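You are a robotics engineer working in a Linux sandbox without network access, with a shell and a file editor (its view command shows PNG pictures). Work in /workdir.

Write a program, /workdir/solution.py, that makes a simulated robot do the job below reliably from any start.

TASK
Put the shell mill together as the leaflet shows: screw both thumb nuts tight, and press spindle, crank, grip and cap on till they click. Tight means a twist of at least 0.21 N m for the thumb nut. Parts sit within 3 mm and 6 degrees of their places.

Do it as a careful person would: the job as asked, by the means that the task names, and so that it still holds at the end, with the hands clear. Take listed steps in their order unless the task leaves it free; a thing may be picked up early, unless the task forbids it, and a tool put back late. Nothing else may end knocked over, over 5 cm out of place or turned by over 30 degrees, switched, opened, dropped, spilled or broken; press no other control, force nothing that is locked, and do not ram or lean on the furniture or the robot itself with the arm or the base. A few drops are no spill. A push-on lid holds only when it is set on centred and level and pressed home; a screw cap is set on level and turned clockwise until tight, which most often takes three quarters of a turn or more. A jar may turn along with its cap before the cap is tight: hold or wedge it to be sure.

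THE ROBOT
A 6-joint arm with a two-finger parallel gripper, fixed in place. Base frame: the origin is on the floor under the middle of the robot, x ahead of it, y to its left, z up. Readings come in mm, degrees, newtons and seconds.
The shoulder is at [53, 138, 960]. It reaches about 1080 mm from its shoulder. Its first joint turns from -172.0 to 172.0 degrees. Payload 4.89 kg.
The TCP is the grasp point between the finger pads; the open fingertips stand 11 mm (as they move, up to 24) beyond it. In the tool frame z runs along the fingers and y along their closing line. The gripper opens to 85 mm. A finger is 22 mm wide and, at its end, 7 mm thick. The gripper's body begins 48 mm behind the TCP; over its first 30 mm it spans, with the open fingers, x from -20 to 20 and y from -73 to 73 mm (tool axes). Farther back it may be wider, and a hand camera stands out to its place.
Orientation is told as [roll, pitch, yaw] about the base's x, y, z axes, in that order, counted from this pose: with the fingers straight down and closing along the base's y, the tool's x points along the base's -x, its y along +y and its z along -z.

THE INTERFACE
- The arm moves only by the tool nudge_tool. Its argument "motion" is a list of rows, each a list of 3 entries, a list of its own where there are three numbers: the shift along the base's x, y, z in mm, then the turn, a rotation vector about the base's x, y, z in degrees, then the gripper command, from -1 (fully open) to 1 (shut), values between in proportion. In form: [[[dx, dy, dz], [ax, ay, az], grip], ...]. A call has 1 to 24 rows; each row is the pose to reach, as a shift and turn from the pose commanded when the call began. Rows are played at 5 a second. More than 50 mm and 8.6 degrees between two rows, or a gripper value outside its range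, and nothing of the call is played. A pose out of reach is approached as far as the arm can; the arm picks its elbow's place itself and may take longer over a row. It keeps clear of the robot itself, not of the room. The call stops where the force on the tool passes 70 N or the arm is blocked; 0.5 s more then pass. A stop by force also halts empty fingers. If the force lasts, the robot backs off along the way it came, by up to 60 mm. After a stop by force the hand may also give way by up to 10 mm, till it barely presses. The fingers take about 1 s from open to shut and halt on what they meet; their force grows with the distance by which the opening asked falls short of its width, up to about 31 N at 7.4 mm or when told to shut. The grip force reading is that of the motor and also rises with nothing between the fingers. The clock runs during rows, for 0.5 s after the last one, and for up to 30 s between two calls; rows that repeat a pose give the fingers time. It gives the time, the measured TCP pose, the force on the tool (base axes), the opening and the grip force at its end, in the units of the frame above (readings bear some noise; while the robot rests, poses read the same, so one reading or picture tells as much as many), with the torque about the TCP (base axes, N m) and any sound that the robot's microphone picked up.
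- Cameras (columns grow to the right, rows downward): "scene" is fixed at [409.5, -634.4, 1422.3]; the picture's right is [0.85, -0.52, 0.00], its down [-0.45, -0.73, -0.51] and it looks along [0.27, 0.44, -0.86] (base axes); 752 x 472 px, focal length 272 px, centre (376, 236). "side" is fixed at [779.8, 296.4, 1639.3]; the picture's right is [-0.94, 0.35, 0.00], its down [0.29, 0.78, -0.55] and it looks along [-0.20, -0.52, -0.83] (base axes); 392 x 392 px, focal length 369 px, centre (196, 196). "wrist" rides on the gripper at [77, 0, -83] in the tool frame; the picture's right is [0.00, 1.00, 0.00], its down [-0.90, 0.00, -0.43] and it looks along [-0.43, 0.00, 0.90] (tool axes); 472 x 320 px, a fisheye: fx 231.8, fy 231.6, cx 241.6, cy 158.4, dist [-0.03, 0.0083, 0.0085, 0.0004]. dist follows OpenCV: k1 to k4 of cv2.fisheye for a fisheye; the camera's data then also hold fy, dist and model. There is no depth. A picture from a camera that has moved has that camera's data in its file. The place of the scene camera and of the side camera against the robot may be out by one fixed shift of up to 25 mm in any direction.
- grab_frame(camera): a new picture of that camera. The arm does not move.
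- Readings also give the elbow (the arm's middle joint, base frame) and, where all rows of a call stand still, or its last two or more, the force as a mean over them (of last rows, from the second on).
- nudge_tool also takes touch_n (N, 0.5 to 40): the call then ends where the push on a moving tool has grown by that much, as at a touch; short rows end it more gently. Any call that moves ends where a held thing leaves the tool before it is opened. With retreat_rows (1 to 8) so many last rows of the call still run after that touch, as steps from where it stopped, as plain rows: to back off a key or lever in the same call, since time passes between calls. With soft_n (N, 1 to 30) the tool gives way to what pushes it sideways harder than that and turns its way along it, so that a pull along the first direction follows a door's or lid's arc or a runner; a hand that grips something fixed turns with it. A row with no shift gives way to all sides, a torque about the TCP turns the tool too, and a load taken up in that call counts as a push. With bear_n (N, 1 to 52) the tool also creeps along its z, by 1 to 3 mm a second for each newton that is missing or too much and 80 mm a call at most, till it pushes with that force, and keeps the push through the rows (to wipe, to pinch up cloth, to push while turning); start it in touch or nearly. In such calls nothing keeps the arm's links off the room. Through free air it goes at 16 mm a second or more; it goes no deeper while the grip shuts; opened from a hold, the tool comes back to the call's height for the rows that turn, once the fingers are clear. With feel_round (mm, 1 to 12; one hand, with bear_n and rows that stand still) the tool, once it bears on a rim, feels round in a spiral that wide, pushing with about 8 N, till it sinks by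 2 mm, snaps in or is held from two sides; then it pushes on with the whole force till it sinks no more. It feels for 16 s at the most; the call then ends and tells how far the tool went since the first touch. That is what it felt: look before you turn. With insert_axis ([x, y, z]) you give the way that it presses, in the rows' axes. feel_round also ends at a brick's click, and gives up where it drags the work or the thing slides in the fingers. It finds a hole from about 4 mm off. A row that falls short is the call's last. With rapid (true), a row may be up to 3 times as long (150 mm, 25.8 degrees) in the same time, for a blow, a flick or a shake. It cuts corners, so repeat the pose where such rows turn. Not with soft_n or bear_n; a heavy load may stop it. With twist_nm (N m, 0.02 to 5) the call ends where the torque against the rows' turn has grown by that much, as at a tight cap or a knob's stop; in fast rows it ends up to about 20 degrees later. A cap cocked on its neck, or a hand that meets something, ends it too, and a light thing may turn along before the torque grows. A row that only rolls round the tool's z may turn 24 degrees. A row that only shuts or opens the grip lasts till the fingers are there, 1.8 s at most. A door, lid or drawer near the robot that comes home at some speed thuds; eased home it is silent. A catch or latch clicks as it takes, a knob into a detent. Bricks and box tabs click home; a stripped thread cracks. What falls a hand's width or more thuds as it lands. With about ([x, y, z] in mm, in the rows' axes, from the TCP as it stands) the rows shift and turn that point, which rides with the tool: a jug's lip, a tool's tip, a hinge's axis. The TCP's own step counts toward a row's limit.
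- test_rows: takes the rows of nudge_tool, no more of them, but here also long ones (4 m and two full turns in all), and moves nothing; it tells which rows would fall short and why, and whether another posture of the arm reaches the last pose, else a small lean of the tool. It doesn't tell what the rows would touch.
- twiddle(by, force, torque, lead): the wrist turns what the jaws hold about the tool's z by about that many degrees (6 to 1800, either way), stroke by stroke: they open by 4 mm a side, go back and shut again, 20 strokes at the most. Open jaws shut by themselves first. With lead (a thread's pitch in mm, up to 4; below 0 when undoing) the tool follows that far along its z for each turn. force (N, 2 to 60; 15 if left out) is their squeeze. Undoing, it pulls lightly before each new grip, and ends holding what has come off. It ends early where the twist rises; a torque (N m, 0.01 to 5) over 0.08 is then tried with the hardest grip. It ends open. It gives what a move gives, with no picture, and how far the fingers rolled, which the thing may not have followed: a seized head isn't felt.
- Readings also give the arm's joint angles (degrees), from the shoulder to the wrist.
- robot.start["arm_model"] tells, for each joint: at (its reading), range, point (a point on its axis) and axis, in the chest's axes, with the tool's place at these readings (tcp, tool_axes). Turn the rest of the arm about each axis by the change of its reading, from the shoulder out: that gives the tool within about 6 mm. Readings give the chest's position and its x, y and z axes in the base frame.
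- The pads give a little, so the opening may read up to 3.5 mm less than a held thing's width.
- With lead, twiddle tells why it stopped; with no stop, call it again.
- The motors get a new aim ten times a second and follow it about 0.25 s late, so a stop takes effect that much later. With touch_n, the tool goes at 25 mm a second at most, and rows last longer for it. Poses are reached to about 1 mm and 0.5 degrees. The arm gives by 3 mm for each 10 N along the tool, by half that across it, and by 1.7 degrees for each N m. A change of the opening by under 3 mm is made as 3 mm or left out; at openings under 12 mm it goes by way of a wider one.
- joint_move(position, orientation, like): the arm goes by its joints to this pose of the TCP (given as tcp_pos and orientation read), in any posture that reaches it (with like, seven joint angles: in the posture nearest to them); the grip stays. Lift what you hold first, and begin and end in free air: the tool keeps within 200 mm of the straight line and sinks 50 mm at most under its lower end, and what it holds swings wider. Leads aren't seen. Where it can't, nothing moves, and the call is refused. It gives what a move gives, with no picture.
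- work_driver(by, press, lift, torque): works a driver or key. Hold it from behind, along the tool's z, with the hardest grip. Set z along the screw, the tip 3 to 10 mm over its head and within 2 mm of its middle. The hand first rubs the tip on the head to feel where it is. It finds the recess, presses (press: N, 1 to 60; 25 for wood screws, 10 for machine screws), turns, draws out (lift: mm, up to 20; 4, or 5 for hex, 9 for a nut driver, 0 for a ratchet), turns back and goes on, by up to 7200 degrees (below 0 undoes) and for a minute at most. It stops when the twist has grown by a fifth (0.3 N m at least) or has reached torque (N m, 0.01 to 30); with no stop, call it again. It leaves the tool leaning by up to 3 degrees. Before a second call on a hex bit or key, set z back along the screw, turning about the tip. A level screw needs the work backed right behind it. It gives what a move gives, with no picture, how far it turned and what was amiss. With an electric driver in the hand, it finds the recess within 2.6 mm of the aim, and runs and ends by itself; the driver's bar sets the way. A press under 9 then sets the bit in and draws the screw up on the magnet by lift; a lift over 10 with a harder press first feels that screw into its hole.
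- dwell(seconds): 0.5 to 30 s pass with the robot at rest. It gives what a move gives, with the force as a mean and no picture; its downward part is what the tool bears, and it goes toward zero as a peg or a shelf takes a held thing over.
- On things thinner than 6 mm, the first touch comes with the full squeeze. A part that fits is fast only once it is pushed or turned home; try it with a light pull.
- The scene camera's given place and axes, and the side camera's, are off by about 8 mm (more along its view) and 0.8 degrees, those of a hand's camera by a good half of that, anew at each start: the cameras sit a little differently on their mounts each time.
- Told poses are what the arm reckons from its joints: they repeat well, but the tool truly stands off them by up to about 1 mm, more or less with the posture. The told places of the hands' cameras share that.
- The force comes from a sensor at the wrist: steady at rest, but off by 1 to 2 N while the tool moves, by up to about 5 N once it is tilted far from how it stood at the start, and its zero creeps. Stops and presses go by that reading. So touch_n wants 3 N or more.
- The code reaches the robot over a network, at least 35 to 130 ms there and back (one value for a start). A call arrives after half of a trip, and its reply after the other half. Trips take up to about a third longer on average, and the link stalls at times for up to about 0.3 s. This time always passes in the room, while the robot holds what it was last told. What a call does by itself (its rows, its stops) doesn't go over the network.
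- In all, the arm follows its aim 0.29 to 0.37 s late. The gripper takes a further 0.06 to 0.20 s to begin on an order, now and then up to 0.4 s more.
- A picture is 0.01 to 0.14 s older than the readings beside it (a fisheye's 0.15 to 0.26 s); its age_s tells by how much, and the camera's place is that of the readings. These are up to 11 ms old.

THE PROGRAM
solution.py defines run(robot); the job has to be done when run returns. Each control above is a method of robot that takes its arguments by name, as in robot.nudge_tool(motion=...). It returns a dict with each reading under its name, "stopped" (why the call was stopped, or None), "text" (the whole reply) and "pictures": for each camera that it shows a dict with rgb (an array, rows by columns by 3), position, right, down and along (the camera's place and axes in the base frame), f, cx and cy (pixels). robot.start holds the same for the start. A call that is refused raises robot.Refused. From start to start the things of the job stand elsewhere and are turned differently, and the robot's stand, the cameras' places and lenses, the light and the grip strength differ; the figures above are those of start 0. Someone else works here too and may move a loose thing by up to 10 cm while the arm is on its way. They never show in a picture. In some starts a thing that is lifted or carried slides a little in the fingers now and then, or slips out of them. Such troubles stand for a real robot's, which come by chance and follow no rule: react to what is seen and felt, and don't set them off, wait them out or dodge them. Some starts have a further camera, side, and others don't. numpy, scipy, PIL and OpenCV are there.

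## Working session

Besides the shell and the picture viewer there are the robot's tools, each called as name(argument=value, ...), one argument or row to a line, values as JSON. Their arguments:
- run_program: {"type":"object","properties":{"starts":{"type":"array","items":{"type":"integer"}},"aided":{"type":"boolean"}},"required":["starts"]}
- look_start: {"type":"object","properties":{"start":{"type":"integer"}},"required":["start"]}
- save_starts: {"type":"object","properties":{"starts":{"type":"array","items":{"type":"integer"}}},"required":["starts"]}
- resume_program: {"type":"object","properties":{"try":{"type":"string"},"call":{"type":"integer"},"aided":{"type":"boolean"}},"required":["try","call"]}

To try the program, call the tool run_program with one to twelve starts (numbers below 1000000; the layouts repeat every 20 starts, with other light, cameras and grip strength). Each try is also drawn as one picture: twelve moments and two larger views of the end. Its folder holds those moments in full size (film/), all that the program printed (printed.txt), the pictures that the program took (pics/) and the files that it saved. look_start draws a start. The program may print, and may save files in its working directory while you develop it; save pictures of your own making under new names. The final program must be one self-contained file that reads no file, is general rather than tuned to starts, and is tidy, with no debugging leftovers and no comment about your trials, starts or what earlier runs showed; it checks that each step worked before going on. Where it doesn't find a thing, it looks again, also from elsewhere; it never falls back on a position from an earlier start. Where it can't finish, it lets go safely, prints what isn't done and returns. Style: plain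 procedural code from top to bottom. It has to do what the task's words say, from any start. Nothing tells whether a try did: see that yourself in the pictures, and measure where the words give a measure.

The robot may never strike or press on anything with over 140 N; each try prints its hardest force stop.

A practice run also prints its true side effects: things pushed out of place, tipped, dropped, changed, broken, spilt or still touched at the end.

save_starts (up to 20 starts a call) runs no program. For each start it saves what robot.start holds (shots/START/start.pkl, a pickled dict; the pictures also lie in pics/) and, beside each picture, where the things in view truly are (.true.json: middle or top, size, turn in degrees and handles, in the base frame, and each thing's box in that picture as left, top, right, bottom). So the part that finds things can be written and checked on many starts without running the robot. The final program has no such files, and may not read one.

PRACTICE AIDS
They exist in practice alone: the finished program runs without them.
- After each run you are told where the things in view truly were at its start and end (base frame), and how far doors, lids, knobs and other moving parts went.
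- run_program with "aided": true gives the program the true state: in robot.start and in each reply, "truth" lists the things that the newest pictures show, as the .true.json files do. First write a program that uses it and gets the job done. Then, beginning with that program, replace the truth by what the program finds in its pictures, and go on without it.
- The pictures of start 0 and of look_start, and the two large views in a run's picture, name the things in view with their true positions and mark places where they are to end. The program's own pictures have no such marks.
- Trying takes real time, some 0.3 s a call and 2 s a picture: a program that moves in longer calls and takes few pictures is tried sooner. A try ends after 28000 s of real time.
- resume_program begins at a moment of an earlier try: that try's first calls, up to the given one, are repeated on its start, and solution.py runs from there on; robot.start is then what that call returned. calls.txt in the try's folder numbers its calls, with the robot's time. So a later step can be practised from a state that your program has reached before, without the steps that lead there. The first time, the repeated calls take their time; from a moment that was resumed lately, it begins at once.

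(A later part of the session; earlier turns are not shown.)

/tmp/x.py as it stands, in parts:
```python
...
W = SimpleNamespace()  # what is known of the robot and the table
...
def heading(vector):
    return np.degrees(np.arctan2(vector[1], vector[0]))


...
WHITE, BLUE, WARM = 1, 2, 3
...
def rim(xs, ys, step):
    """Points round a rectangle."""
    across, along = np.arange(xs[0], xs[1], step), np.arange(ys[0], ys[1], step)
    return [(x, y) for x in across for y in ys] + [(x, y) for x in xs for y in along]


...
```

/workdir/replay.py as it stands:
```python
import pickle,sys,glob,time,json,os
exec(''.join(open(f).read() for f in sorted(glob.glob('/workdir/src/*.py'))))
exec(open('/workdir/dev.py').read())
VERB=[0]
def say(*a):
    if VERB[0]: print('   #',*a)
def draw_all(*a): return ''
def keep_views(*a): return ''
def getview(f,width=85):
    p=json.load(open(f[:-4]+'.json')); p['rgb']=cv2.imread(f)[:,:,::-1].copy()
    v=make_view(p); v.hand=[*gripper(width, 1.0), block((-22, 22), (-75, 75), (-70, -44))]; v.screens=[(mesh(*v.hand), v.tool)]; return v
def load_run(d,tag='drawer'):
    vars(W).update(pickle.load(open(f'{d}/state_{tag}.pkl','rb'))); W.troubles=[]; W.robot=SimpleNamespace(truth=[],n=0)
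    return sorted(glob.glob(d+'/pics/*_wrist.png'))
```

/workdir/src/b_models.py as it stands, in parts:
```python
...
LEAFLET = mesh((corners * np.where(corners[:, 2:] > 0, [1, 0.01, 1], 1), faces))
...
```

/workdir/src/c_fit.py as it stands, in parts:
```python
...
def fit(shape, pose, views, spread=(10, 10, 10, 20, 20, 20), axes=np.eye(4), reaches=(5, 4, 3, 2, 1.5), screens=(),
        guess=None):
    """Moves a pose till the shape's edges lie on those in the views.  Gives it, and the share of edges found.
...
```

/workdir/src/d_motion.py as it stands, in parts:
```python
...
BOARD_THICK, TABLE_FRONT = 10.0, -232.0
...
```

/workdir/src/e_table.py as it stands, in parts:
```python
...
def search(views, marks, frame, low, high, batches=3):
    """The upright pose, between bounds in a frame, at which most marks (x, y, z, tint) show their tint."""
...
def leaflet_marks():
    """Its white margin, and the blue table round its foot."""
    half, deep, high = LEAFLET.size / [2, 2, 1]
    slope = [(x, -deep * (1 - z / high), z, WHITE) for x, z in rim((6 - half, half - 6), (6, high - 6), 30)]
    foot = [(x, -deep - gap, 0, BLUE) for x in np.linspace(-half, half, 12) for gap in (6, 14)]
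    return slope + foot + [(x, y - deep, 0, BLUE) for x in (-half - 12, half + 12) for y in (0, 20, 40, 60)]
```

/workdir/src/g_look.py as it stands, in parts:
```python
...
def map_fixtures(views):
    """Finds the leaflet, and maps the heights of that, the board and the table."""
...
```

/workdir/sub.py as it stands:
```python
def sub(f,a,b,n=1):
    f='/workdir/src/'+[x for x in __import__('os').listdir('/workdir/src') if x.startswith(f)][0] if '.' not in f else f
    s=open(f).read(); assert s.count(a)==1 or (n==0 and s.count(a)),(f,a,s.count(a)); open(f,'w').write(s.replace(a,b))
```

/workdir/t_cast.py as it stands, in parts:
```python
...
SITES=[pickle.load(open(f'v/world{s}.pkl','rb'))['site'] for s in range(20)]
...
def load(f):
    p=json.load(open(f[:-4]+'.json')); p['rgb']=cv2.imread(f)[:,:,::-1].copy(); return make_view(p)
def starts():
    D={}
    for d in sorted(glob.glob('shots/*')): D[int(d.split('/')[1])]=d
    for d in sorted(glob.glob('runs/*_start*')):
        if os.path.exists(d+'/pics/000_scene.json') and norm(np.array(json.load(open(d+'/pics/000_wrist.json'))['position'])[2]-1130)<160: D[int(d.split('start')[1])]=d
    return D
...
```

View /workdir/v/leaf.png

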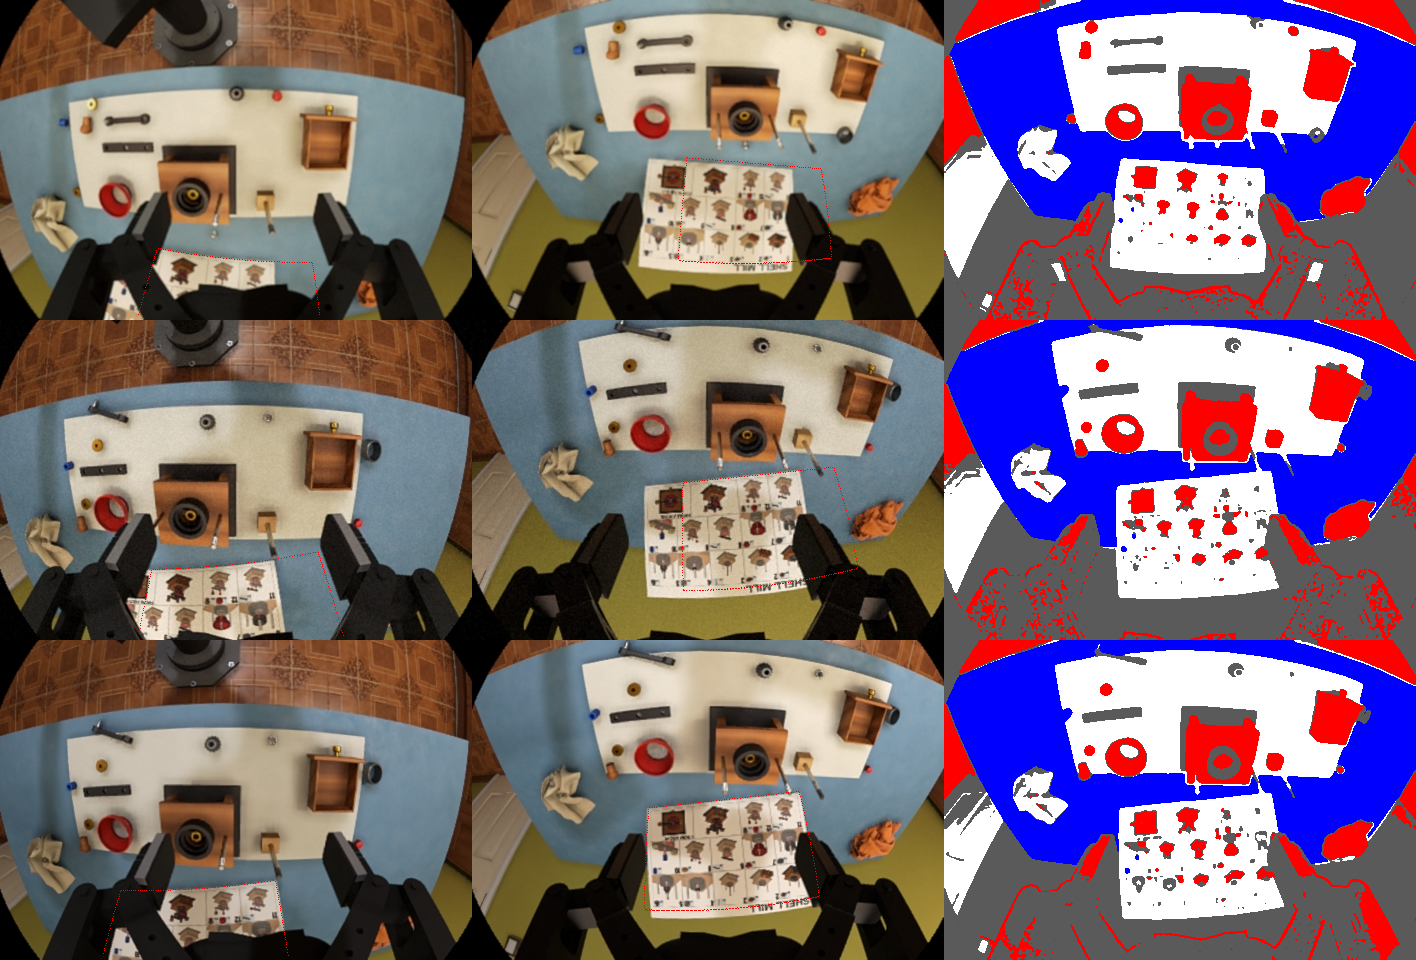

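```bash
cd /workdir; cat > t_leaf3.py <<'E'
exec(open('t_cast.py').read().split("if __name__")[0])
half_=int(sys.argv[1])
def say(*a): pass
def marks_face():
    half, deep, high = LEAFLET.size / [2, 2, 1]
    face = [(x, -deep * (1 - z / high), z, WHITE) for x in np.linspace(6-half, half-6, 20) for z in (6,60,130,200,high-6)]
    foot = [(x, -deep - gap, 0, BLUE) for x in np.linspace(-half, half, 12) for gap in (6, 14)]
    return face + foot + [(x, y - deep, 0, BLUE) for x in (-half - 12, half + 12) for y in (0, 20, 40, 60)]
def marks_foot():
    half, deep, high = LEAFLET.size / [2, 2, 1]
    face = [(x, -deep * (1 - z / high), z, WHITE) for x in np.linspace(6-half, half-6, 20) for z in (5,12,70)]
    foot = [(x, -deep - gap, 0, BLUE) for x in np.linspace(-half, half, 12) for gap in (6, 14)]
    return face + foot + [(s*(half+g), y - deep, 0, BLUE) for s in (-1,1) for g in (10,30,50) for y in (0, 20, 40)]
out=[]
for n,(s,d) in enumerate(starts().items()):
    if n%2!=half_ or not d.startswith('runs/0') or d<'runs/025' or s==132: continue
    near=[load(f) for f in sorted(glob.glob(d+'/pics/*_wrist.png'))[1:3]]
    S=SITES[s%20]; row=[s]
    for marks,vs in ((leaflet_marks(),near[1:]),(marks_face(),near[1:]),(marks_foot(),near[1:]),(marks_face(),near)):
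        p=search(vs,marks,S,(-250,170,-10,-30),(250,450,-10,30),20)
        p,_=fit(LEAFLET,p,near,(15,15,.01,.01,.01,5),reaches=(8,6,4,3,2))
        m=inv(S)@p; row+=[*m[:2,3],heading(m[:3,0])]
    out.append(row)
np.save(f'v/leaf3_{half_}.npy',out)
E
export OMP_NUM_THREADS=1; time (timeout 560 python3 t_leaf3.py 0 & timeout 560 python3 t_leaf3.py 1; wait); python3 - <<'E'
import numpy as np
r=np.vstack([np.load(f'v/leaf3_{i}.npy') for i in (0,1)]); s=r[:,0].astype(int); p=r[:,1:].reshape(len(r),-1,3)
e=np.array([p[i]-np.median(p[s%20==s[i]%20].reshape(-1,3),0) for i in range(len(s))])
print(len(s)); print(np.abs(e).max(0).round(1)); print(e.std(0).round(1)); 
for k in range(4): print(k,s[np.abs(e[:,k]).max(1)>20])
E
```

```text
80
[[33.5 15.2  6.3]
 [28.3 14.3  4.7]
 [10.2 14.3  5. ]
 [30.8 13.2  5.6]]
[[7.2 5.1 1.4]
 [6.2 5.  1. ]
 [4.1 4.9 1. ]
 [5.6 4.7 1. ]]
0 [ 50 111]
1 [110 125 137]
2 []
3 [110]
real	3m11.786s
user	5m39.494s
sys	0m16.390s
```

```bash
cd /workdir; PYTHONPATH=. python3 - <<'E'
from sub import sub
sub('e_table','''    """Its white margin, and the blue table round its foot."""
    half, deep, high = LEAFLET.size / [2, 2, 1]
    slope = [(x, -deep * (1 - z / high), z, WHITE) for x, z in rim((6 - half, half - 6), (6, high - 6), 30)]
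    foot = [(x, -deep - gap, 0, BLUE) for x in np.linspace(-half, half, 12) for gap in (6, 14)]
    return slope + foot + [(x, y - deep, 0, BLUE) for x in (-half - 12, half + 12) for y in (0, 20, 40, 60)]
''','''    """Its white foot, and the blue table before and beside that."""
    half, deep, high = LEAFLET.size / [2, 2, 1]
    foot = [(x, -deep * (1 - z / high), z, WHITE) for x in np.linspace(6 - half, half - 6, 20) for z in (5, 12, 70)]
    before = [(x, -deep - gap, 0, BLUE) for x in np.linspace(-half, half, 12) for gap in (6, 14)]
    beside = [(side * (half + gap), y - deep, 0, BLUE) for side, gap, y in product((-1, 1), (10, 30, 50), (0, 20, 40))]
    return foot + before + beside
''')
sub('g_','''    """Finds the leaflet, and maps the heights of that, the board and the table."""
    leaflet = search(views, leaflet_marks(), W.site, (-250, 170, -BOARD_THICK, -30), (250, 450, -BOARD_THICK, 30), 20)
    W.leaflet, _ = fit(LEAFLET, leaflet, views, (15, 15, 0.01, 0.01, 0.01, 5), reaches=(8, 6, 4, 3, 2))
''','''    """Finds the leaflet, at which the last of the views looks, and maps its heights, the board's and the table's."""
    bounds = (-250, 170, -BOARD_THICK, -30), (250, 450, -BOARD_THICK, 30)
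    W.leaflet = search(views[-1:], leaflet_marks(), W.site, *bounds, 20)
    W.leaflet, _ = fit(LEAFLET, W.leaflet, views, (15, 15, 0.01, 0.01, 0.01, 5), reaches=(8, 6, 4, 3, 2))
''')
sub('g_','map_fixtures(overviews + views)','map_fixtures(overviews)')
E
export OMP_NUM_THREADS=1; (timeout 570 python3 t_cast3.py 0 > c3_0.txt 2>&1 & timeout 570 python3 t_cast3.py 1 > c3_1.txt 2>&1; wait); cat c3_0.txt c3_1.txt | grep -v "no truth"; cat c3_0.txt c3_1.txt | grep "no truth" | tr -d '[]' | awk '{k=$3; if(!(k in lo)||$5<lo[k])lo[k]=$5; if(!(k in hi)||$5>hi[k])hi[k]=$5; n[k]++} END{for(k in lo) print k,n[k],lo[k],hi[k]}' | sort -n
```

```text
39 [ 5.5 12.   1.   5.8  6.1  0.7] [ 0.1  1.6  0.  -0.3  1.1  0.1] [1.6 3.9 0.3 1.2 2.  0.2]
41 [12.5 15.5  1.7  4.7  6.6  0.7] [ 0.3  2.9  0.  -0.   2.2  0. ] [4.2 4.8 0.5 1.6 1.9 0.3]
0 12 -6.5 8.8
2 10 -29.8 -18.8
3 10 -16.3 -6.4
5 10 -1.7 2.9
6 10 23.7 33.1
8 8 62.1 73.2
10 10 -12.9 -5.2
12 2 -65.1 -64.5
15 6 -115.3 -109.1
17 4 8.6 11.2
18 4 8.7 19.
```

```bash
cd /workdir; grep -n "map_fixtures" *.py | grep -v "^final_\|^solution" ; cat both.sh; cat final.py; head -30 t_dry.py
```

```text
t_prep.py:8:    map_fixtures(); new_part('mill',W.mill,'mill').seat=np.eye(4)
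#!/bin/bash
# both.sh script arg : runs layouts 0-9 and 10-19 in parallel
export OMP_NUM_THREADS=1 OPENBLAS_NUM_THREADS=1
python3 "$@" $(seq 0 9) > /tmp/a.txt 2>&1 & python3 "$@" $(seq 10 19) > /tmp/b.txt 2>&1; wait; cat /tmp/a.txt /tmp/b.txt | sed 's/  */ /g'
"""Builds the final solution.py from src/: leaves out the say lines."""
import glob, re, ast, sys
text = ''.join(open(f).read() for f in sorted(glob.glob('src/*.py')))
text = ''.join(l for l in text.splitlines(True) if not re.match(r'\s*say\(', l)).rstrip('\n') + '\n'
tree = ast.parse(text)
# unused names
names = [n.id for n in ast.walk(tree) if isinstance(n, ast.Name) and isinstance(n.ctx, ast.Load)]
for node in tree.body:
    if isinstance(node, ast.FunctionDef):
        if node.name not in names and node.name != 'run': print('unused function', node.name)
        loads = {n.id for n in ast.walk(node) if isinstance(n, ast.Name) and isinstance(n.ctx, ast.Load)}
        stores = {n.id for n in ast.walk(node) if isinstance(n, ast.Name) and isinstance(n.ctx, ast.Store)} | {a.arg for a in node.args.args}
        if stores - loads - {'_'}: print('unused in', node.name, stores - loads - {'_'})
    elif isinstance(node, (ast.Import, ast.ImportFrom)):
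        for a in node.names:
            if (a.asname or a.name) not in names: print('unused import', a.name)
    elif isinstance(node, ast.Assign):
        for n in ast.walk(node):
            if isinstance(n, ast.Name) and isinstance(n.ctx, ast.Store) and n.id not in names: print('unused const', n.id)
import builtins
defined = {n.id for n in ast.walk(tree) if isinstance(n, ast.Name) and isinstance(n.ctx, ast.Store)} | {n.name for n in ast.walk(tree) if isinstance(n, (ast.FunctionDef, ast.ClassDef))} | {a.arg for n in ast.walk(tree) if isinstance(n, ast.arguments) for a in n.args + [x for x in (n.vararg, n.kwarg) if x]} | {(a.asname or a.name) for n in ast.walk(tree) if isinstance(n, (ast.Import, ast.ImportFrom)) for a in n.names} | {n.name for n in ast.walk(tree) if isinstance(n, ast.ExceptHandler)} | set(dir(builtins))
print('undefined', set(names) - defined)
print('lines', text.count('\n'), 'longest', max(map(len, text.splitlines())), 'over 120:', sum(len(l) > 120 for l in text.splitlines()))
open(sys.argv[1] if len(sys.argv) > 1 else 'solution.py', 'w').write(text)
# planning only: no physics, no pictures
import pickle,sys,glob,time,os
exec(''.join(open(f).read() for f in sorted(glob.glob('/workdir/src/*.py'))))
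exec(open('/workdir/dev.py').read())
LOG=[]
def say(*a):
    if a[0] in ('set down','TROUBLE','push') or a[0]=='take' and (a[6]>0 and a[1] not in('spring','cone','ring','hopper','grip') or a[6]>50 or a[8]>13): LOG.append(' '.join(str(x) for x in a))
def keep(t): return ''
def miss(*a): return ''
def play(poses,opening=None,rest=0,**k):
    W.opening=W.opening if opening is None else opening
    W.aim=W.tool=list(poses)[-1]; W.angles=arm_angles([W.aim])[0][0]; W.width=W.opening if W.opening or not W.expect else W.expect; W.force=np.zeros(3); W.rows+=len(poses)+rest+4
    W.clicks+=1
def snap(): return SimpleNamespace(tool=W.tool,pose=W.tool@CAMERA)
def fit(shape,pose,*a,**k): return pose,1.
def examine(part):
    if part.kind=='spindle' and tilt(part.pose)>60: part.pose=part.pose@turn(z=heading(part.pose[2,:2])); part.pose=shift(z=-ground_gap('spindle',part.pose))@part.pose
    views=[]
    for pitch in (88,50): views.append(look(viewpoint(part,150+.6*max(SHAPES[part.kind].size),pitch,views)))
def seen_in_hand(v): return W.in_hand,1.
def follow_mill(v): return 1.
def draw_all(*a): return ''
def tighten(*a): pass
class R:
    def twiddle(s,**k): return {'fingers rolled':900,'stopped':None}
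def note(r): return r
def true_pose(k): return ''
def mill_views(): return []
def survey(): raise Trouble('survey')
_take,_let=take,let_go
```

```bash
cd /workdir; ./both.sh t_dry.py x | cut -c1-160 | tail -50; python3 final.py; cp solution.py final_037.py
```

```text
Traceback (most recent call last):
 File "/workdir/t_dry.py", line 39, in <module>
 try: do_step(name)
 ~~~~~~~^^^^^^
 File "<string>", line 1818, in do_step
 File "<string>", line 1774, in put_on
 File "<string>", line 1661, in slide_in_drawer
 File "<string>", line 1600, in hover
 File "<string>", line 284, in outline
AttributeError: 'types.SimpleNamespace' object has no attribute 'lens'
Traceback (most recent call last):
 File "/workdir/t_dry.py", line 39, in <module>
 try: do_step(name)
 ~~~~~~~^^^^^^
 File "<string>", line 1818, in do_step
 File "<string>", line 1774, in put_on
 File "<string>", line 1661, in slide_in_drawer
 File "<string>", line 1600, in hover
 File "<string>", line 284, in outline
AttributeError: 'types.SimpleNamespace' object has no attribute 'lens'
undefined set()
lines 1869 longest 120 over 120: 0
```

```bash
cd /workdir; sed -i 's/^def follow_mill(v): return 1\./def follow_mill(v): return 1.\ndef outline(*a): return [[0]*200]/' t_dry.py; ./both.sh t_dry.py x | cut -c1-140 | tail -50
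```

```text
0 26s rows 3180

1 37s rows 3408

2 20s rows 3139

3 38s rows 3441

4 28s rows 3309

5 24s rows 3121

6 17s rows 3119

7 21s rows 3221

8 32s rows 3338

9 16s rows 2872

10 29s rows 3142

11 22s rows 2957

12 17s rows 2847

13 30s rows 3297

14 19s rows 3071

15 21s rows 2991

16 23s rows 3182

17 20s rows 3302

18 29s rows 3344

19 21s rows 3039
```

run_program(
  starts=[132,143,144,145,146,147,148,149,150,151,152,153],
  aided=false,
)

```text
start 132: the program ran to its end; ended at 1285 s after 458 calls; force stops 0; side effects: none; picture: runs/040_start132/film.png
truly, at the start (base frame, mm): mill drawer middle [646.0, -21.0, 775.0], turned -37.0 degrees; coil spring middle [749.0, -168.0, 756.0], turned 151.0 degrees; cone burr middle [819.0, -113.0, 754.0], turned 76.0 degrees; ring burr middle [681.0, -139.0, 761.0], turned 4.0 degrees; red hopper middle [453.0, -502.0, 773.0], turned -153.0 degrees; bridge bar middle [329.0, -651.0, 755.0], turned 176.0 degrees; blue spacer middle [390.0, -581.0, 762.0], turned -127.0 degrees; mill spindle middle [643.0, -290.0, 821.0], turned -135.0 degrees; thumb nut middle [251.0, -374.0, 757.0], turned 150.0 degrees; thumb nut middle [248.0, -540.0, 757.0], turned -102.0 degrees; crank arm middle [307.0, -379.0, 765.0], turned -135.0 degrees; crank grip middle [333.0, -530.0, 764.0], turned -67.0 degrees; spindle cap middle [802.0, -246.0, 749.0], turned 163.0 degrees
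truly, at the end (base frame, mm): mill drawer middle [499.0, -344.0, 785.0], turned -135.0 degrees; coil spring middle [516.0, -361.0, 833.0], turned -155.0 degrees; cone burr middle [516.0, -360.0, 853.0], turned 124.0 degrees; ring burr middle [516.0, -361.0, 851.0], turned 13.0 degrees; red hopper middle [516.0, -361.0, 877.0], turned 134.0 degrees; bridge bar middle [517.0, -361.0, 905.0], turned -136.0 degrees; blue spacer middle [516.0, -361.0, 922.0], turned -97.0 degrees; mill spindle middle [516.0, -361.0, 886.0], turned -143.0 degrees; thumb nut middle [479.0, -397.0, 917.0], turned -168.0 degrees; thumb nut middle [553.0, -324.0, 917.0], turned -125.0 degrees; crank arm middle [484.0, -393.0, 949.0], turned -135.0 degrees; crank grip middle [451.0, -425.0, 966.0], turned -73.0 degrees; spindle cap middle [516.0, -361.0, 955.0], turned 146.0 degrees; mill box middle [516.0, -361.0, 839.0], turned -135.0 degrees; white board middle [481.0, -325.0, 759.0], turned -135.0 degrees; shell mill leaflet middle [770.0, -523.0, 873.0], turned -127.0 degrees
The mill is put together.

start 143: the program ran to its end; ended at 1396 s after 502 calls; force stops 0; side effects: none; picture: runs/040_start143/film.png
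truly, at the start (base frame, mm): mill drawer middle [685.0, -13.0, 772.0], turned -143.0 degrees; coil spring middle [334.0, -187.0, 746.0], turned -45.0 degrees; cone burr middle [799.0, -157.0, 754.0], turned 162.0 degrees; ring burr middle [675.0, -188.0, 761.0], turned -135.0 degrees; red hopper middle [335.0, -488.0, 773.0], turned 35.0 degrees; bridge bar middle [311.0, -403.0, 755.0], turned -135.0 degrees; blue spacer middle [156.0, -530.0, 749.0], turned 132.0 degrees; mill spindle middle [608.0, -255.0, 821.0], turned -135.0 degrees; thumb nut middle [210.0, -555.0, 747.0], turned 62.0 degrees; thumb nut middle [233.0, -295.0, 753.0], turned -124.0 degrees; crank arm middle [235.0, -389.0, 761.0], turned -139.0 degrees; crank grip middle [155.0, -432.0, 764.0], turned -39.0 degrees; spindle cap middle [462.0, -180.0, 758.0], turned -50.0 degrees
truly, at the end (base frame, mm): mill drawer middle [465.0, -308.0, 785.0], turned -135.0 degrees; coil spring middle [481.0, -325.0, 833.0], turned -73.0 degrees; cone burr middle [481.0, -326.0, 853.0], turned 141.0 degrees; ring burr middle [481.0, -326.0, 851.0], turned 166.0 degrees; red hopper middle [482.0, -325.0, 877.0], turned -28.0 degrees; bridge bar middle [481.0, -326.0, 905.0], turned 45.0 degrees; blue spacer middle [481.0, -326.0, 922.0], turned -22.0 degrees; mill spindle middle [481.0, -326.0, 886.0], turned -141.0 degrees; thumb nut middle [518.0, -289.0, 917.0], turned -97.0 degrees; thumb nut middle [444.0, -362.0, 917.0], turned -108.0 degrees; crank arm middle [449.0, -358.0, 949.0], turned -135.0 degrees; crank grip middle [416.0, -390.0, 966.0], turned -77.0 degrees; spindle cap middle [481.0, -326.0, 955.0], turned -51.0 degrees; mill box middle [481.0, -326.0, 839.0], turned -135.0 degrees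; white board middle [446.0, -290.0, 759.0], turned -135.0 degrees; shell mill leaflet middle [683.0, -510.0, 873.0], turned -142.0 degrees
The mill is put together.

start 144: the program ran to its end; ended at 1383 s after 515 calls; force stops 0; side effects: none; picture: runs/040_start144/film.png
truly, at the start (base frame, mm): mill drawer middle [757.0, 68.0, 772.0], turned 94.0 degrees; coil spring middle [482.0, -165.0, 756.0], turned 30.0 degrees; cone burr middle [434.0, -89.0, 760.0], turned 4.0 degrees; ring burr middle [879.0, -60.0, 751.0], turned -128.0 degrees; red hopper middle [478.0, -397.0, 773.0], turned -158.0 degrees; bridge bar middle [382.0, -332.0, 755.0], turned -135.0 degrees; blue spacer middle [419.0, -460.0, 762.0], turned 1.0 degrees; mill spindle middle [679.0, -184.0, 821.0], turned -135.0 degrees; thumb nut middle [328.0, -501.0, 757.0], turned 158.0 degrees; thumb nut middle [278.0, -459.0, 757.0], turned -4.0 degrees; crank arm middle [350.0, -259.0, 761.0], turned 79.0 degrees; crank grip middle [195.0, -350.0, 763.0], turned -161.0 degrees; spindle cap middle [842.0, -22.0, 749.0], turned -34.0 degrees; mill box middle [551.0, -255.0, 839.0], turned -135.0 degrees; white board middle [516.0, -219.0, 759.0], turned -135.0 degrees
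truly, at the end (base frame, mm): mill drawer middle [534.0, -238.0, 785.0], turned -135.0 degrees; coil spring middle [551.0, -255.0, 833.0], turned 26.0 degrees; cone burr middle [552.0, -255.0, 853.0], turned 45.0 degrees; ring burr middle [551.0, -254.0, 851.0], turned 85.0 degrees; red hopper middle [551.0, -254.0, 877.0], turned 121.0 degrees; bridge bar middle [552.0, -256.0, 905.0], turned 45.0 degrees; blue spacer middle [552.0, -255.0, 922.0], turned 70.0 degrees; mill spindle middle [552.0, -255.0, 886.0], turned -157.0 degrees; thumb nut middle [515.0, -292.0, 917.0], turned -143.0 degrees; thumb nut middle [588.0, -218.0, 917.0], turned -55.0 degrees; crank arm middle [519.0, -287.0, 949.0], turned -135.0 degrees; crank grip middle [486.0, -319.0, 966.0], turned 145.0 degrees; spindle cap middle [552.0, -255.0, 955.0], turned -100.0 degrees; mill box middle [552.0, -255.0, 839.0], turned -135.0 degrees; shell mill leaflet middle [781.0, -389.0, 873.0], turned -136.0 degrees; white board middle [516.0, -219.0, 759.0], turned -135.0 degrees
The mill is put together.

start 145: the program ran to its end; ended at 1339 s after 470 calls; force stops 0; side effects: none; picture: runs/040_start145/film.png
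truly, at the start (base frame, mm): mill drawer middle [674.0, -18.0, 773.0], turned 125.0 degrees; coil spring middle [431.0, -94.0, 746.0], turned -147.0 degrees; cone burr middle [399.0, -199.0, 764.0], turned -74.0 degrees; ring burr middle [808.0, -122.0, 751.0], turned -8.0 degrees; red hopper middle [272.0, -596.0, 773.0], turned -24.0 degrees; bridge bar middle [315.0, -385.0, 755.0], turned 40.0 degrees; blue spacer middle [228.0, -415.0, 762.0], turned -33.0 degrees; mill spindle middle [608.0, -255.0, 821.0], turned -135.0 degrees; thumb nut middle [190.0, -526.0, 752.0], turned -39.0 degrees; thumb nut middle [238.0, -496.0, 757.0], turned -18.0 degrees; crank arm middle [272.0, -343.0, 765.0], turned -135.0 degrees; crank grip middle [108.0, -419.0, 760.0], turned 143.0 degrees; spindle cap middle [752.0, -180.0, 758.0], turned 126.0 degrees; mill box middle [481.0, -325.0, 839.0], turned -135.0 degrees
truly, at the end (base frame, mm): mill drawer middle [463.0, -309.0, 785.0], turned -135.0 degrees; coil spring middle [481.0, -325.0, 833.0], turned -157.0 degrees; cone burr middle [481.0, -325.0, 853.0], turned -68.0 degrees; ring burr middle [482.0, -325.0, 851.0], turned -125.0 degrees; red hopper middle [483.0, -324.0, 877.0], turned -79.0 degrees; bridge bar middle [482.0, -325.0, 905.0], turned 45.0 degrees; blue spacer middle [481.0, -325.0, 922.0], turned 10.0 degrees; mill spindle middle [481.0, -325.0, 886.0], turned -146.0 degrees; thumb nut middle [444.0, -362.0, 917.0], turned 64.0 degrees; thumb nut middle [518.0, -289.0, 917.0], turned -44.0 degrees; crank arm middle [449.0, -358.0, 949.0], turned -135.0 degrees; crank grip middle [416.0, -391.0, 966.0], turned -68.0 degrees; spindle cap middle [481.0, -325.0, 955.0], turned 109.0 degrees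; mill box middle [481.0, -325.0, 839.0], turned -135.0 degrees; shell mill leaflet middle [673.0, -519.0, 873.0], turned -128.0 degrees; white board middle [446.0, -290.0, 759.0], turned -135.0 degrees
The mill is put together.

start 146: the program ran to its end; ended at 1428 s after 483 calls; force stops 0; side effects: none; picture: runs/040_start146/film.png
truly, at the start (base frame, mm): mill drawer middle [699.0, -106.0, 775.0], turned -135.0 degrees; coil spring middle [564.0, -146.0, 756.0], turned 100.0 degrees; cone burr middle [491.0, -233.0, 764.0], turned 63.0 degrees; ring burr middle [763.0, -23.0, 756.0], turned -49.0 degrees; red hopper middle [467.0, -513.0, 773.0], turned -151.0 degrees; bridge bar middle [384.0, -473.0, 755.0], turned 48.0 degrees; blue spacer middle [303.0, -535.0, 762.0], turned -37.0 degrees; mill spindle middle [714.0, -290.0, 821.0], turned -135.0 degrees; thumb nut middle [397.0, -576.0, 757.0], turned -26.0 degrees; thumb nut middle [341.0, -435.0, 757.0], turned 32.0 degrees; crank arm middle [312.0, -359.0, 756.0], turned -153.0 degrees; crank grip middle [416.0, -634.0, 764.0], turned -150.0 degrees; spindle cap middle [883.0, -147.0, 749.0], turned -141.0 degrees; mill box middle [587.0, -361.0, 839.0], turned -135.0 degrees; white board middle [551.0, -325.0, 759.0], turned -135.0 degrees
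truly, at the end (base frame, mm): mill drawer middle [569.0, -345.0, 785.0], turned -135.0 degrees; coil spring middle [587.0, -362.0, 833.0], turned 95.0 degrees; cone burr middle [587.0, -361.0, 853.0], turned 135.0 degrees; ring burr middle [587.0, -361.0, 851.0], turned 39.0 degrees; red hopper middle [587.0, -360.0, 877.0], turned 145.0 degrees; bridge bar middle [586.0, -361.0, 905.0], turned 45.0 degrees; blue spacer middle [587.0, -361.0, 922.0], turned -9.0 degrees; mill spindle middle [587.0, -361.0, 886.0], turned -149.0 degrees; thumb nut middle [550.0, -398.0, 917.0], turned 12.0 degrees; thumb nut middle [624.0, -324.0, 917.0], turned -1.0 degrees; crank arm middle [555.0, -393.0, 949.0], turned -135.0 degrees; crank grip middle [522.0, -426.0, 966.0], turned 162.0 degrees; spindle cap middle [587.0, -361.0, 955.0], turned 124.0 degrees; mill box middle [587.0, -361.0, 839.0], turned -135.0 degrees; white board middle [552.0, -325.0, 759.0], turned -135.0 degrees; shell mill leaflet middle [764.0, -576.0, 873.0], turned -126.0 degrees
The mill is put together.

start 147: the program ran to its end; ended at 1409 s after 513 calls; force stops 0; side effects: none; picture: runs/040_start147/film.png
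truly, at the start (base frame, mm): mill drawer middle [671.0, -39.0, 775.0], turned -19.0 degrees; coil spring middle [794.0, -207.0, 756.0], turned -147.0 degrees; cone burr middle [756.0, -173.0, 764.0], turned -56.0 degrees; ring burr middle [513.0, -131.0, 761.0], turned 132.0 degrees; red hopper middle [424.0, -488.0, 773.0], turned -135.0 degrees; bridge bar middle [321.0, -658.0, 751.0], turned -40.0 degrees; blue spacer middle [242.0, -479.0, 762.0], turned -115.0 degrees; mill spindle middle [643.0, -290.0, 821.0], turned -135.0 degrees; thumb nut middle [368.0, -574.0, 757.0], turned -5.0 degrees; thumb nut middle [344.0, -519.0, 757.0], turned 117.0 degrees; crank arm middle [310.0, -405.0, 761.0], turned 30.0 degrees; crank grip middle [146.0, -455.0, 760.0], turned 99.0 degrees; spindle cap middle [727.0, -205.0, 758.0], turned 40.0 degrees; mill box middle [516.0, -361.0, 839.0], turned -135.0 degrees; white board middle [481.0, -325.0, 759.0], turned -135.0 degrees
truly, at the end (base frame, mm): mill drawer middle [500.0, -343.0, 785.0], turned -135.0 degrees; coil spring middle [516.0, -360.0, 833.0], turned 50.0 degrees; cone burr middle [516.0, -360.0, 853.0], turned -4.0 degrees; ring burr middle [516.0, -360.0, 851.0], turned 112.0 degrees; red hopper middle [517.0, -360.0, 877.0], turned 152.0 degrees; bridge bar middle [517.0, -360.0, 905.0], turned 45.0 degrees; blue spacer middle [517.0, -361.0, 922.0], turned -67.0 degrees; mill spindle middle [516.0, -361.0, 886.0], turned -147.0 degrees; thumb nut middle [479.0, -397.0, 917.0], turned 23.0 degrees; thumb nut middle [553.0, -324.0, 917.0], turned 102.0 degrees; crank arm middle [484.0, -393.0, 949.0], turned -135.0 degrees; crank grip middle [451.0, -426.0, 966.0], turned 124.0 degrees;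 spindle cap middle [516.0, -361.0, 955.0], turned 24.0 degrees; mill box middle [516.0, -360.0, 839.0], turned -135.0 degrees; white board middle [481.0, -325.0, 759.0], turned -135.0 degrees; shell mill leaflet middle [776.0, -471.0, 873.0], turned -130.0 degrees
The mill is put together.

start 148: the program ran to its end; ended at 1394 s after 499 calls; force stops 0; side effects: none; picture: runs/040_start148/film.png
truly, at the start (base frame, mm): mill drawer middle [617.0, -88.0, 775.0], turned 57.0 degrees; coil spring middle [719.0, -331.0, 746.0], turned 46.0 degrees; cone burr middle [824.0, -229.0, 754.0], turned 3.0 degrees; ring burr middle [423.0, -257.0, 761.0], turned 152.0 degrees; red hopper middle [365.0, -600.0, 773.0], turned 134.0 degrees; bridge bar middle [338.0, -477.0, 755.0], turned 45.0 degrees; blue spacer middle [271.0, -689.0, 752.0], turned 67.0 degrees; mill spindle middle [608.0, -325.0, 821.0], turned -135.0 degrees; thumb nut middle [281.0, -445.0, 757.0], turned 61.0 degrees; thumb nut middle [224.0, -562.0, 757.0], turned -158.0 degrees; crank arm middle [193.0, -396.0, 756.0], turned -104.0 degrees; crank grip middle [287.0, -631.0, 764.0], turned -70.0 degrees; spindle cap middle [780.0, -151.0, 749.0], turned -70.0 degrees; mill box middle [481.0, -396.0, 839.0], turned -135.0 degrees
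truly, at the end (base frame, mm): mill drawer middle [464.0, -379.0, 785.0], turned -135.0 degrees; cone burr middle [480.0, -396.0, 853.0], turned 67.0 degrees; ring burr middle [480.0, -396.0, 851.0], turned 147.0 degrees; red hopper middle [480.0, -396.0, 877.0], turned 87.0 degrees; bridge bar middle [481.0, -397.0, 905.0], turned 45.0 degrees; blue spacer middle [481.0, -396.0, 922.0], turned 158.0 degrees; mill spindle middle [481.0, -396.0, 886.0], turned -127.0 degrees; thumb nut middle [444.0, -433.0, 917.0], turned 115.0 degrees; thumb nut middle [518.0, -359.0, 917.0], turned 150.0 degrees; crank arm middle [448.0, -428.0, 949.0], turned -135.0 degrees; crank grip middle [415.0, -461.0, 966.0], turned -42.0 degrees; spindle cap middle [481.0, -396.0, 956.0], turned -95.0 degrees; mill box middle [481.0, -396.0, 839.0], turned -135.0 degrees; white board middle [445.0, -361.0, 759.0], turned -135.0 degrees; shell mill leaflet middle [644.0, -649.0, 873.0], turned -144.0 degrees
The mill is put together.

start 149: the program ran to its end; ended at 1289 s after 462 calls; force stops 0; side effects: none; picture: runs/040_start149/film.png
truly, at the start (base frame, mm): mill drawer middle [629.0, -35.0, 775.0], turned -135.0 degrees; coil spring middle [633.0, -373.0, 746.0], turned -39.0 degrees; cone burr middle [444.0, -106.0, 764.0], turned 78.0 degrees; ring burr middle [787.0, -139.0, 761.0], turned 4.0 degrees; red hopper middle [404.0, -460.0, 773.0], turned -119.0 degrees; bridge bar middle [346.0, -355.0, 755.0], turned -135.0 degrees; blue spacer middle [158.0, -448.0, 749.0], turned -53.0 degrees; mill spindle middle [643.0, -219.0, 821.0], turned -135.0 degrees; thumb nut middle [212.0, -342.0, 757.0], turned 171.0 degrees; thumb nut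 middle [299.0, -575.0, 747.0], turned 134.0 degrees; crank arm middle [307.0, -308.0, 765.0], turned -135.0 degrees; crank grip middle [232.0, -390.0, 764.0], turned 126.0 degrees; spindle cap middle [503.0, -53.0, 758.0], turned -94.0 degrees
truly, at the end (base frame, mm): mill drawer middle [499.0, -273.0, 785.0], turned -135.0 degrees; coil spring middle [516.0, -290.0, 833.0], turned -76.0 degrees; cone burr middle [516.0, -289.0, 853.0], turned 67.0 degrees; ring burr middle [516.0, -289.0, 851.0], turned 49.0 degrees; red hopper middle [517.0, -289.0, 877.0], turned 170.0 degrees; bridge bar middle [517.0, -289.0, 905.0], turned -135.0 degrees; blue spacer middle [516.0, -290.0, 922.0], turned -69.0 degrees; mill spindle middle [516.0, -290.0, 886.0], turned -142.0 degrees; thumb nut middle [479.0, -327.0, 917.0], turned -146.0 degrees; thumb nut middle [553.0, -253.0, 917.0], turned -8.0 degrees; crank arm middle [484.0, -322.0, 949.0], turned -135.0 degrees; crank grip middle [451.0, -355.0, 966.0], turned 108.0 degrees; spindle cap middle [516.0, -290.0, 955.0], turned -109.0 degrees; mill box middle [516.0, -290.0, 839.0], turned -135.0 degrees; white board middle [481.0, -255.0, 759.0], turned -135.0 degrees; shell mill leaflet middle [702.0, -536.0, 873.0], turned -140.0 degrees
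The mill is put together.

start 150: the program ran to its end; ended at 1535 s after 553 calls; force stops 0; side effects: none; picture: runs/040_start150/film.png
truly, at the start (base frame, mm): mill drawer middle [837.0, -254.0, 770.0], turned -106.0 degrees; coil spring middle [593.0, -215.0, 756.0], turned -12.0 degrees; cone burr middle [692.0, -293.0, 764.0], turned 114.0 degrees; ring burr middle [645.0, -170.0, 761.0], turned -22.0 degrees; red hopper middle [445.0, -668.0, 773.0], turned -94.0 degrees; bridge bar middle [282.0, -619.0, 755.0], turned -161.0 degrees; blue spacer middle [135.0, -637.0, 749.0], turned -42.0 degrees; mill spindle middle [643.0, -431.0, 821.0], turned -135.0 degrees; thumb nut middle [355.0, -764.0, 757.0], turned -33.0 degrees; thumb nut middle [301.0, -721.0, 757.0], turned 142.0 degrees; crank arm middle [253.0, -504.0, 758.0], turned -92.0 degrees; crank grip middle [381.0, -567.0, 764.0], turned -4.0 degrees; spindle cap middle [461.0, -346.0, 758.0], turned 164.0 degrees
truly, at the end (base frame, mm): mill drawer middle [499.0, -485.0, 785.0], turned -135.0 degrees; cone burr middle [516.0, -502.0, 853.0], turned 157.0 degrees; ring burr middle [516.0, -502.0, 851.0], turned -36.0 degrees; red hopper middle [516.0, -501.0, 877.0], turned -102.0 degrees; bridge bar middle [517.0, -502.0, 905.0], turned 45.0 degrees; blue spacer middle [516.0, -502.0, 922.0], turned 157.0 degrees; mill spindle middle [516.0, -502.0, 886.0], turned -126.0 degrees; thumb nut middle [479.0, -539.0, 917.0], turned 12.0 degrees; thumb nut middle [553.0, -465.0, 917.0], turned 111.0 degrees; crank arm middle [484.0, -534.0, 949.0], turned -135.0 degrees; crank grip middle [451.0, -567.0, 966.0], turned 93.0 degrees; spindle cap middle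 [517.0, -502.0, 956.0], turned 161.0 degrees; mill box middle [516.0, -502.0, 839.0], turned -135.0 degrees; shell mill leaflet middle [697.0, -668.0, 873.0], turned -134.0 degrees; white board middle [481.0, -467.0, 759.0], turned -135.0 degrees
The mill is put together.

start 151: the program ran to its end; ended at 1275 s after 452 calls; force stops 0; side effects: none; picture: runs/040_start151/film.png
truly, at the start (base frame, mm): mill drawer middle [596.0, -10.0, 774.0], turned -68.0 degrees; coil spring middle [450.0, -120.0, 756.0], turned -174.0 degrees; cone burr middle [376.0, -199.0, 764.0], turned 142.0 degrees; ring burr middle [680.0, -194.0, 761.0], turned -42.0 degrees; red hopper middle [306.0, -525.0, 773.0], turned 47.0 degrees; bridge bar middle [276.0, -438.0, 755.0], turned -135.0 degrees; blue spacer middle [196.0, -364.0, 762.0], turned -60.0 degrees; mill spindle middle [573.0, -290.0, 821.0], turned -135.0 degrees; thumb nut middle [163.0, -536.0, 757.0], turned -45.0 degrees; thumb nut middle [241.0, -564.0, 757.0], turned -123.0 degrees; crank arm middle [237.0, -379.0, 765.0], turned -135.0 degrees; crank grip middle [84.0, -467.0, 764.0], turned 49.0 degrees; spindle cap middle [742.0, -144.0, 749.0], turned 2.0 degrees; mill box middle [445.0, -361.0, 839.0], turned -135.0 degrees; shell mill leaflet middle [615.0, -611.0, 873.0], turned -128.0 degrees; white board middle [410.0, -325.0, 759.0], turned -135.0 degrees
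truly, at the end (base frame, mm): mill drawer middle [428.0, -344.0, 785.0], turned -135.0 degrees; coil spring middle [444.0, -361.0, 833.0], turned 167.0 degrees; cone burr middle [445.0, -361.0, 853.0], turned 157.0 degrees; ring burr middle [445.0, -361.0, 851.0], turned -31.0 degrees; red hopper middle [446.0, -360.0, 877.0], turned -12.0 degrees; bridge bar middle [445.0, -361.0, 905.0], turned -136.0 degrees; blue spacer middle [446.0, -361.0, 922.0], turned -30.0 degrees; mill spindle middle [445.0, -361.0, 886.0], turned -141.0 degrees; thumb nut middle [482.0, -324.0, 917.0], turned -54.0 degrees; thumb nut middle [408.0, -397.0, 917.0], turned -76.0 degrees; crank arm middle [413.0, -393.0, 949.0], turned -135.0 degrees; crank grip middle [380.0, -426.0, 966.0], turned 111.0 degrees; spindle cap middle [445.0, -361.0, 956.0], turned -86.0 degrees; mill box middle [445.0, -361.0, 839.0], turned -135.0 degrees; white board middle [410.0, -325.0, 759.0], turned -135.0 degrees; shell mill leaflet middle [615.0, -611.0, 873.0], turned -128.0 degrees
The mill is put together.

start 152: the program ran to its end; ended at 1618 s after 586 calls; force stops 0; side effects: none; picture: runs/040_start152/film.png
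truly, at the start (base frame, mm): mill drawer middle [646.0, -21.0, 775.0], turned -37.0 degrees; coil spring middle [749.0, -168.0, 756.0], turned 151.0 degrees; cone burr middle [819.0, -113.0, 754.0], turned 76.0 degrees; ring burr middle [681.0, -139.0, 761.0], turned 4.0 degrees; red hopper middle [453.0, -502.0, 773.0], turned -153.0 degrees; bridge bar middle [329.0, -651.0, 755.0], turned 176.0 degrees; blue spacer middle [390.0, -581.0, 762.0], turned -127.0 degrees; mill spindle middle [643.0, -290.0, 821.0], turned -135.0 degrees; thumb nut middle [251.0, -374.0, 757.0], turned 150.0 degrees; thumb nut middle [248.0, -540.0, 757.0], turned -102.0 degrees; crank arm middle [307.0, -379.0, 765.0], turned -135.0 degrees; crank grip middle [333.0, -530.0, 764.0], turned -67.0 degrees; spindle cap middle [802.0, -246.0, 749.0], turned 163.0 degrees; mill box middle [516.0, -361.0, 839.0], turned -135.0 degrees; white board middle [481.0, -325.0, 759.0], turned -135.0 degrees; straining cloth middle [261.0, -828.0, 760.0], its own corners [[277.0, -764.0, 741.0], [195.0, -824.0, 741.0], [221.0, -900.0, 741.0], [370.0, -802.0, 741.0]], 29% lying open
truly, at the end (base frame, mm): mill drawer middle [500.0, -343.0, 785.0], turned -135.0 degrees; coil spring middle [516.0, -361.0, 833.0], turned 40.0 degrees; cone burr middle [516.0, -360.0, 853.0], turned 129.0 degrees; ring burr middle [517.0, -360.0, 851.0], turned 8.0 degrees; red hopper middle [517.0, -359.0, 877.0], turned 145.0 degrees; bridge bar middle [517.0, -360.0, 905.0], turned 45.0 degrees; blue spacer middle [516.0, -360.0, 922.0], turned -96.0 degrees; mill spindle middle [516.0, -361.0, 886.0], turned -146.0 degrees; thumb nut middle [479.0, -397.0, 917.0], turned -180.0 degrees; thumb nut middle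 [553.0, -324.0, 917.0], turned -167.0 degrees; crank arm middle [484.0, -392.0, 949.0], turned -135.0 degrees; crank grip middle [451.0, -425.0, 966.0], turned -73.0 degrees; spindle cap middle [516.0, -361.0, 956.0], turned 148.0 degrees; mill box middle [516.0, -361.0, 839.0], turned -135.0 degrees; white board middle [481.0, -325.0, 759.0], turned -135.0 degrees; shell mill leaflet middle [770.0, -523.0, 873.0], turned -127.0 degrees
The mill is put together.

start 153: the program ran to its end; ended at 1459 s after 513 calls; force stops 0; side effects: none; picture: runs/040_start153/film.png
truly, at the start (base frame, mm): mill drawer middle [593.0, -70.0, 775.0], turned -135.0 degrees; coil spring middle [772.0, -123.0, 746.0], turned 129.0 degrees; cone burr middle [443.0, -115.0, 764.0], turned 85.0 degrees; ring burr middle [733.0, -158.0, 761.0], turned -19.0 degrees; red hopper middle [368.0, -528.0, 773.0], turned -43.0 degrees; bridge bar middle [311.0, -403.0, 755.0], turned -135.0 degrees; blue spacer middle [154.0, -503.0, 752.0], turned -49.0 degrees; mill spindle middle [608.0, -255.0, 821.0], turned -135.0 degrees; thumb nut middle [224.0, -494.0, 757.0], turned 105.0 degrees; thumb nut middle [279.0, -603.0, 757.0], turned -53.0 degrees; crank arm middle [231.0, -313.0, 754.0], turned -171.0 degrees; crank grip middle [216.0, -563.0, 754.0], turned -81.0 degrees; spindle cap middle [701.0, -37.0, 749.0], turned -57.0 degrees; mill box middle [481.0, -325.0, 839.0], turned -135.0 degrees; straining cloth middle [225.0, -793.0, 760.0], its own corners [[241.0, -729.0, 741.0], [159.0, -789.0, 741.0], [185.0, -864.0, 741.0], [334.0, -766.0, 741.0]], 29% lying open; white board middle [445.0, -290.0, 759.0], turned -135.0 degrees
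truly, at the end (base frame, mm): mill drawer middle [465.0, -308.0, 785.0], turned -135.0 degrees; coil spring middle [481.0, -325.0, 833.0], turned 83.0 degrees; cone burr middle [481.0, -325.0, 853.0], turned 77.0 degrees; ring burr middle [481.0, -325.0, 851.0], turned -112.0 degrees; red hopper middle [480.0, -326.0, 877.0], turned -117.0 degrees; bridge bar middle [482.0, -325.0, 905.0], turned 45.0 degrees; blue spacer middle [481.0, -326.0, 922.0], turned 40.0 degrees; mill spindle middle [481.0, -325.0, 886.0], turned -146.0 degrees; thumb nut middle [444.0, -362.0, 917.0], turned 154.0 degrees; thumb nut middle [518.0, -289.0, 917.0], turned -102.0 degrees; crank arm middle [449.0, -358.0, 949.0], turned -135.0 degrees; crank grip middle [416.0, -391.0, 966.0], turned -50.0 degrees; spindle cap middle [481.0, -325.0, 955.0], turned -142.0 degrees; mill box middle [481.0, -325.0, 839.0], turned -135.0 degrees; shell mill leaflet middle [692.0, -455.0, 873.0], turned -130.0 degrees; white board middle [446.0, -290.0, 759.0], turned -135.0 degrees
The mill is put together.
```

```bash
cd /workdir; ls runs/040_start148; sed -n 1,6p runs/040_start148/calls.txt | cut -c1-260; grep -n twiddle runs/040_start148/calls.txt | cut -c1-300; cat t_slips.py | head -30; cat rep.sh
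```

```text
calls.txt
film
film.png
pics
printed.txt
solution.py
1 5.9 s nudge_tool
2 6.0 s grab_frame
3 8.9 s nudge_tool
4 9.0 s grab_frame
5 15.3 s nudge_tool
6 15.4 s grab_frame
281:281 654.4 s twiddle
282:282 719.5 s twiddle
283:283 741.5 s twiddle
314:314 865.7 s twiddle
315:315 929.8 s twiddle
316:316 956.0 s twiddle
322:322 992.4 s twiddle
328:328 1017.0 s twiddle
335:335 1067.8 s twiddle
336:336 1081.1 s twiddle
import glob,re,sys
for f in sorted(glob.glob('runs/02[2-9]*/log.txt')+glob.glob('runs/03*/log.txt')):
    t0=p0=None; kind=None; n=0; out=[]
    for l in open(f):
        if '# take' in l: kind=l.split()[2]; t0=None; n+=1
        m=re.search(r' t ([\d.]+) p \[([^\]]*)\].* w ([\d.]+) ([\d.]+)',l)
        if not m: continue
        p=[round(float(x)) for x in m[2].split()]
        if kind and t0 is None and float(m[4])>10: t0=float(m[1]); p0=p
        if 'left the tool' in l: out.append(f'{kind} +{float(m[1])-t0:.1f}s dz {p[2]-p0[2]} at {p}')
    if out: print(f[5:16],n,'takes:','; '.join(out))
#!/bin/bash
# rep.sh RUN : the unusual lines of each start's log
for d in /workdir/runs/$(printf %03d $1)_*; do echo "== ${d##*_} $(cat $d/printed.txt | tail -2 | tr '\n' ' ')"; python3 - $d/log.txt <<'PY'
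import sys,re
n=0; probes=0
for l in open(sys.argv[1]):
    w=l.split()
    if not w: continue
    if w[0].isdigit():
        n=w[0]
        m=re.search(r'heard: (.*?)( \||$)',l.strip())
        if m and m[1]!='snap': print('  ',n,'HEARD',m[1])
        m=re.search(r'stopped.*',l)
        if m and 'changed by as much' not in l and 'rose to the torque' not in l: print('  ',n,m[0][:130])
        continue
    t=re.sub(r' +',' ',l.strip()[2:])
    if w[0]!='#': continue
    show=w[1] in('TROUBLE','NOT','set','push','LOOSE','redo')
    if w[1]=='probe': probes+=1
    if w[1]=='on':
        if probes: t+=f' probes {probes}'; show=True
        probes=0
    if w[1]=='slid': show=float(w[2])>3.5 or float(w[3])>5 or float(w[5])<.45
    if w[1]=='check': show=float(w[-3-w[::-1].index('TRUTH-off')-1])<.45 if 0 else (lambda v: v[0]<.45 or v[1]>2.6 or v[2]>4)([float(x) for x in re.findall(r'-?\d+\.?\d*',t)[:3]])
    if w[1]=='examine' and 'TRUTH' in t:
        v=[float(x) for x in re.search(r'TRUTH-off \[(.*?)\]',t)[1].split()]; show=sum(x*x for x in v)>2.6**2
    if w[1]=='mill': show=float(w[-1])<.5
    if show: print('  ',n,t[:150])
PY
done
```

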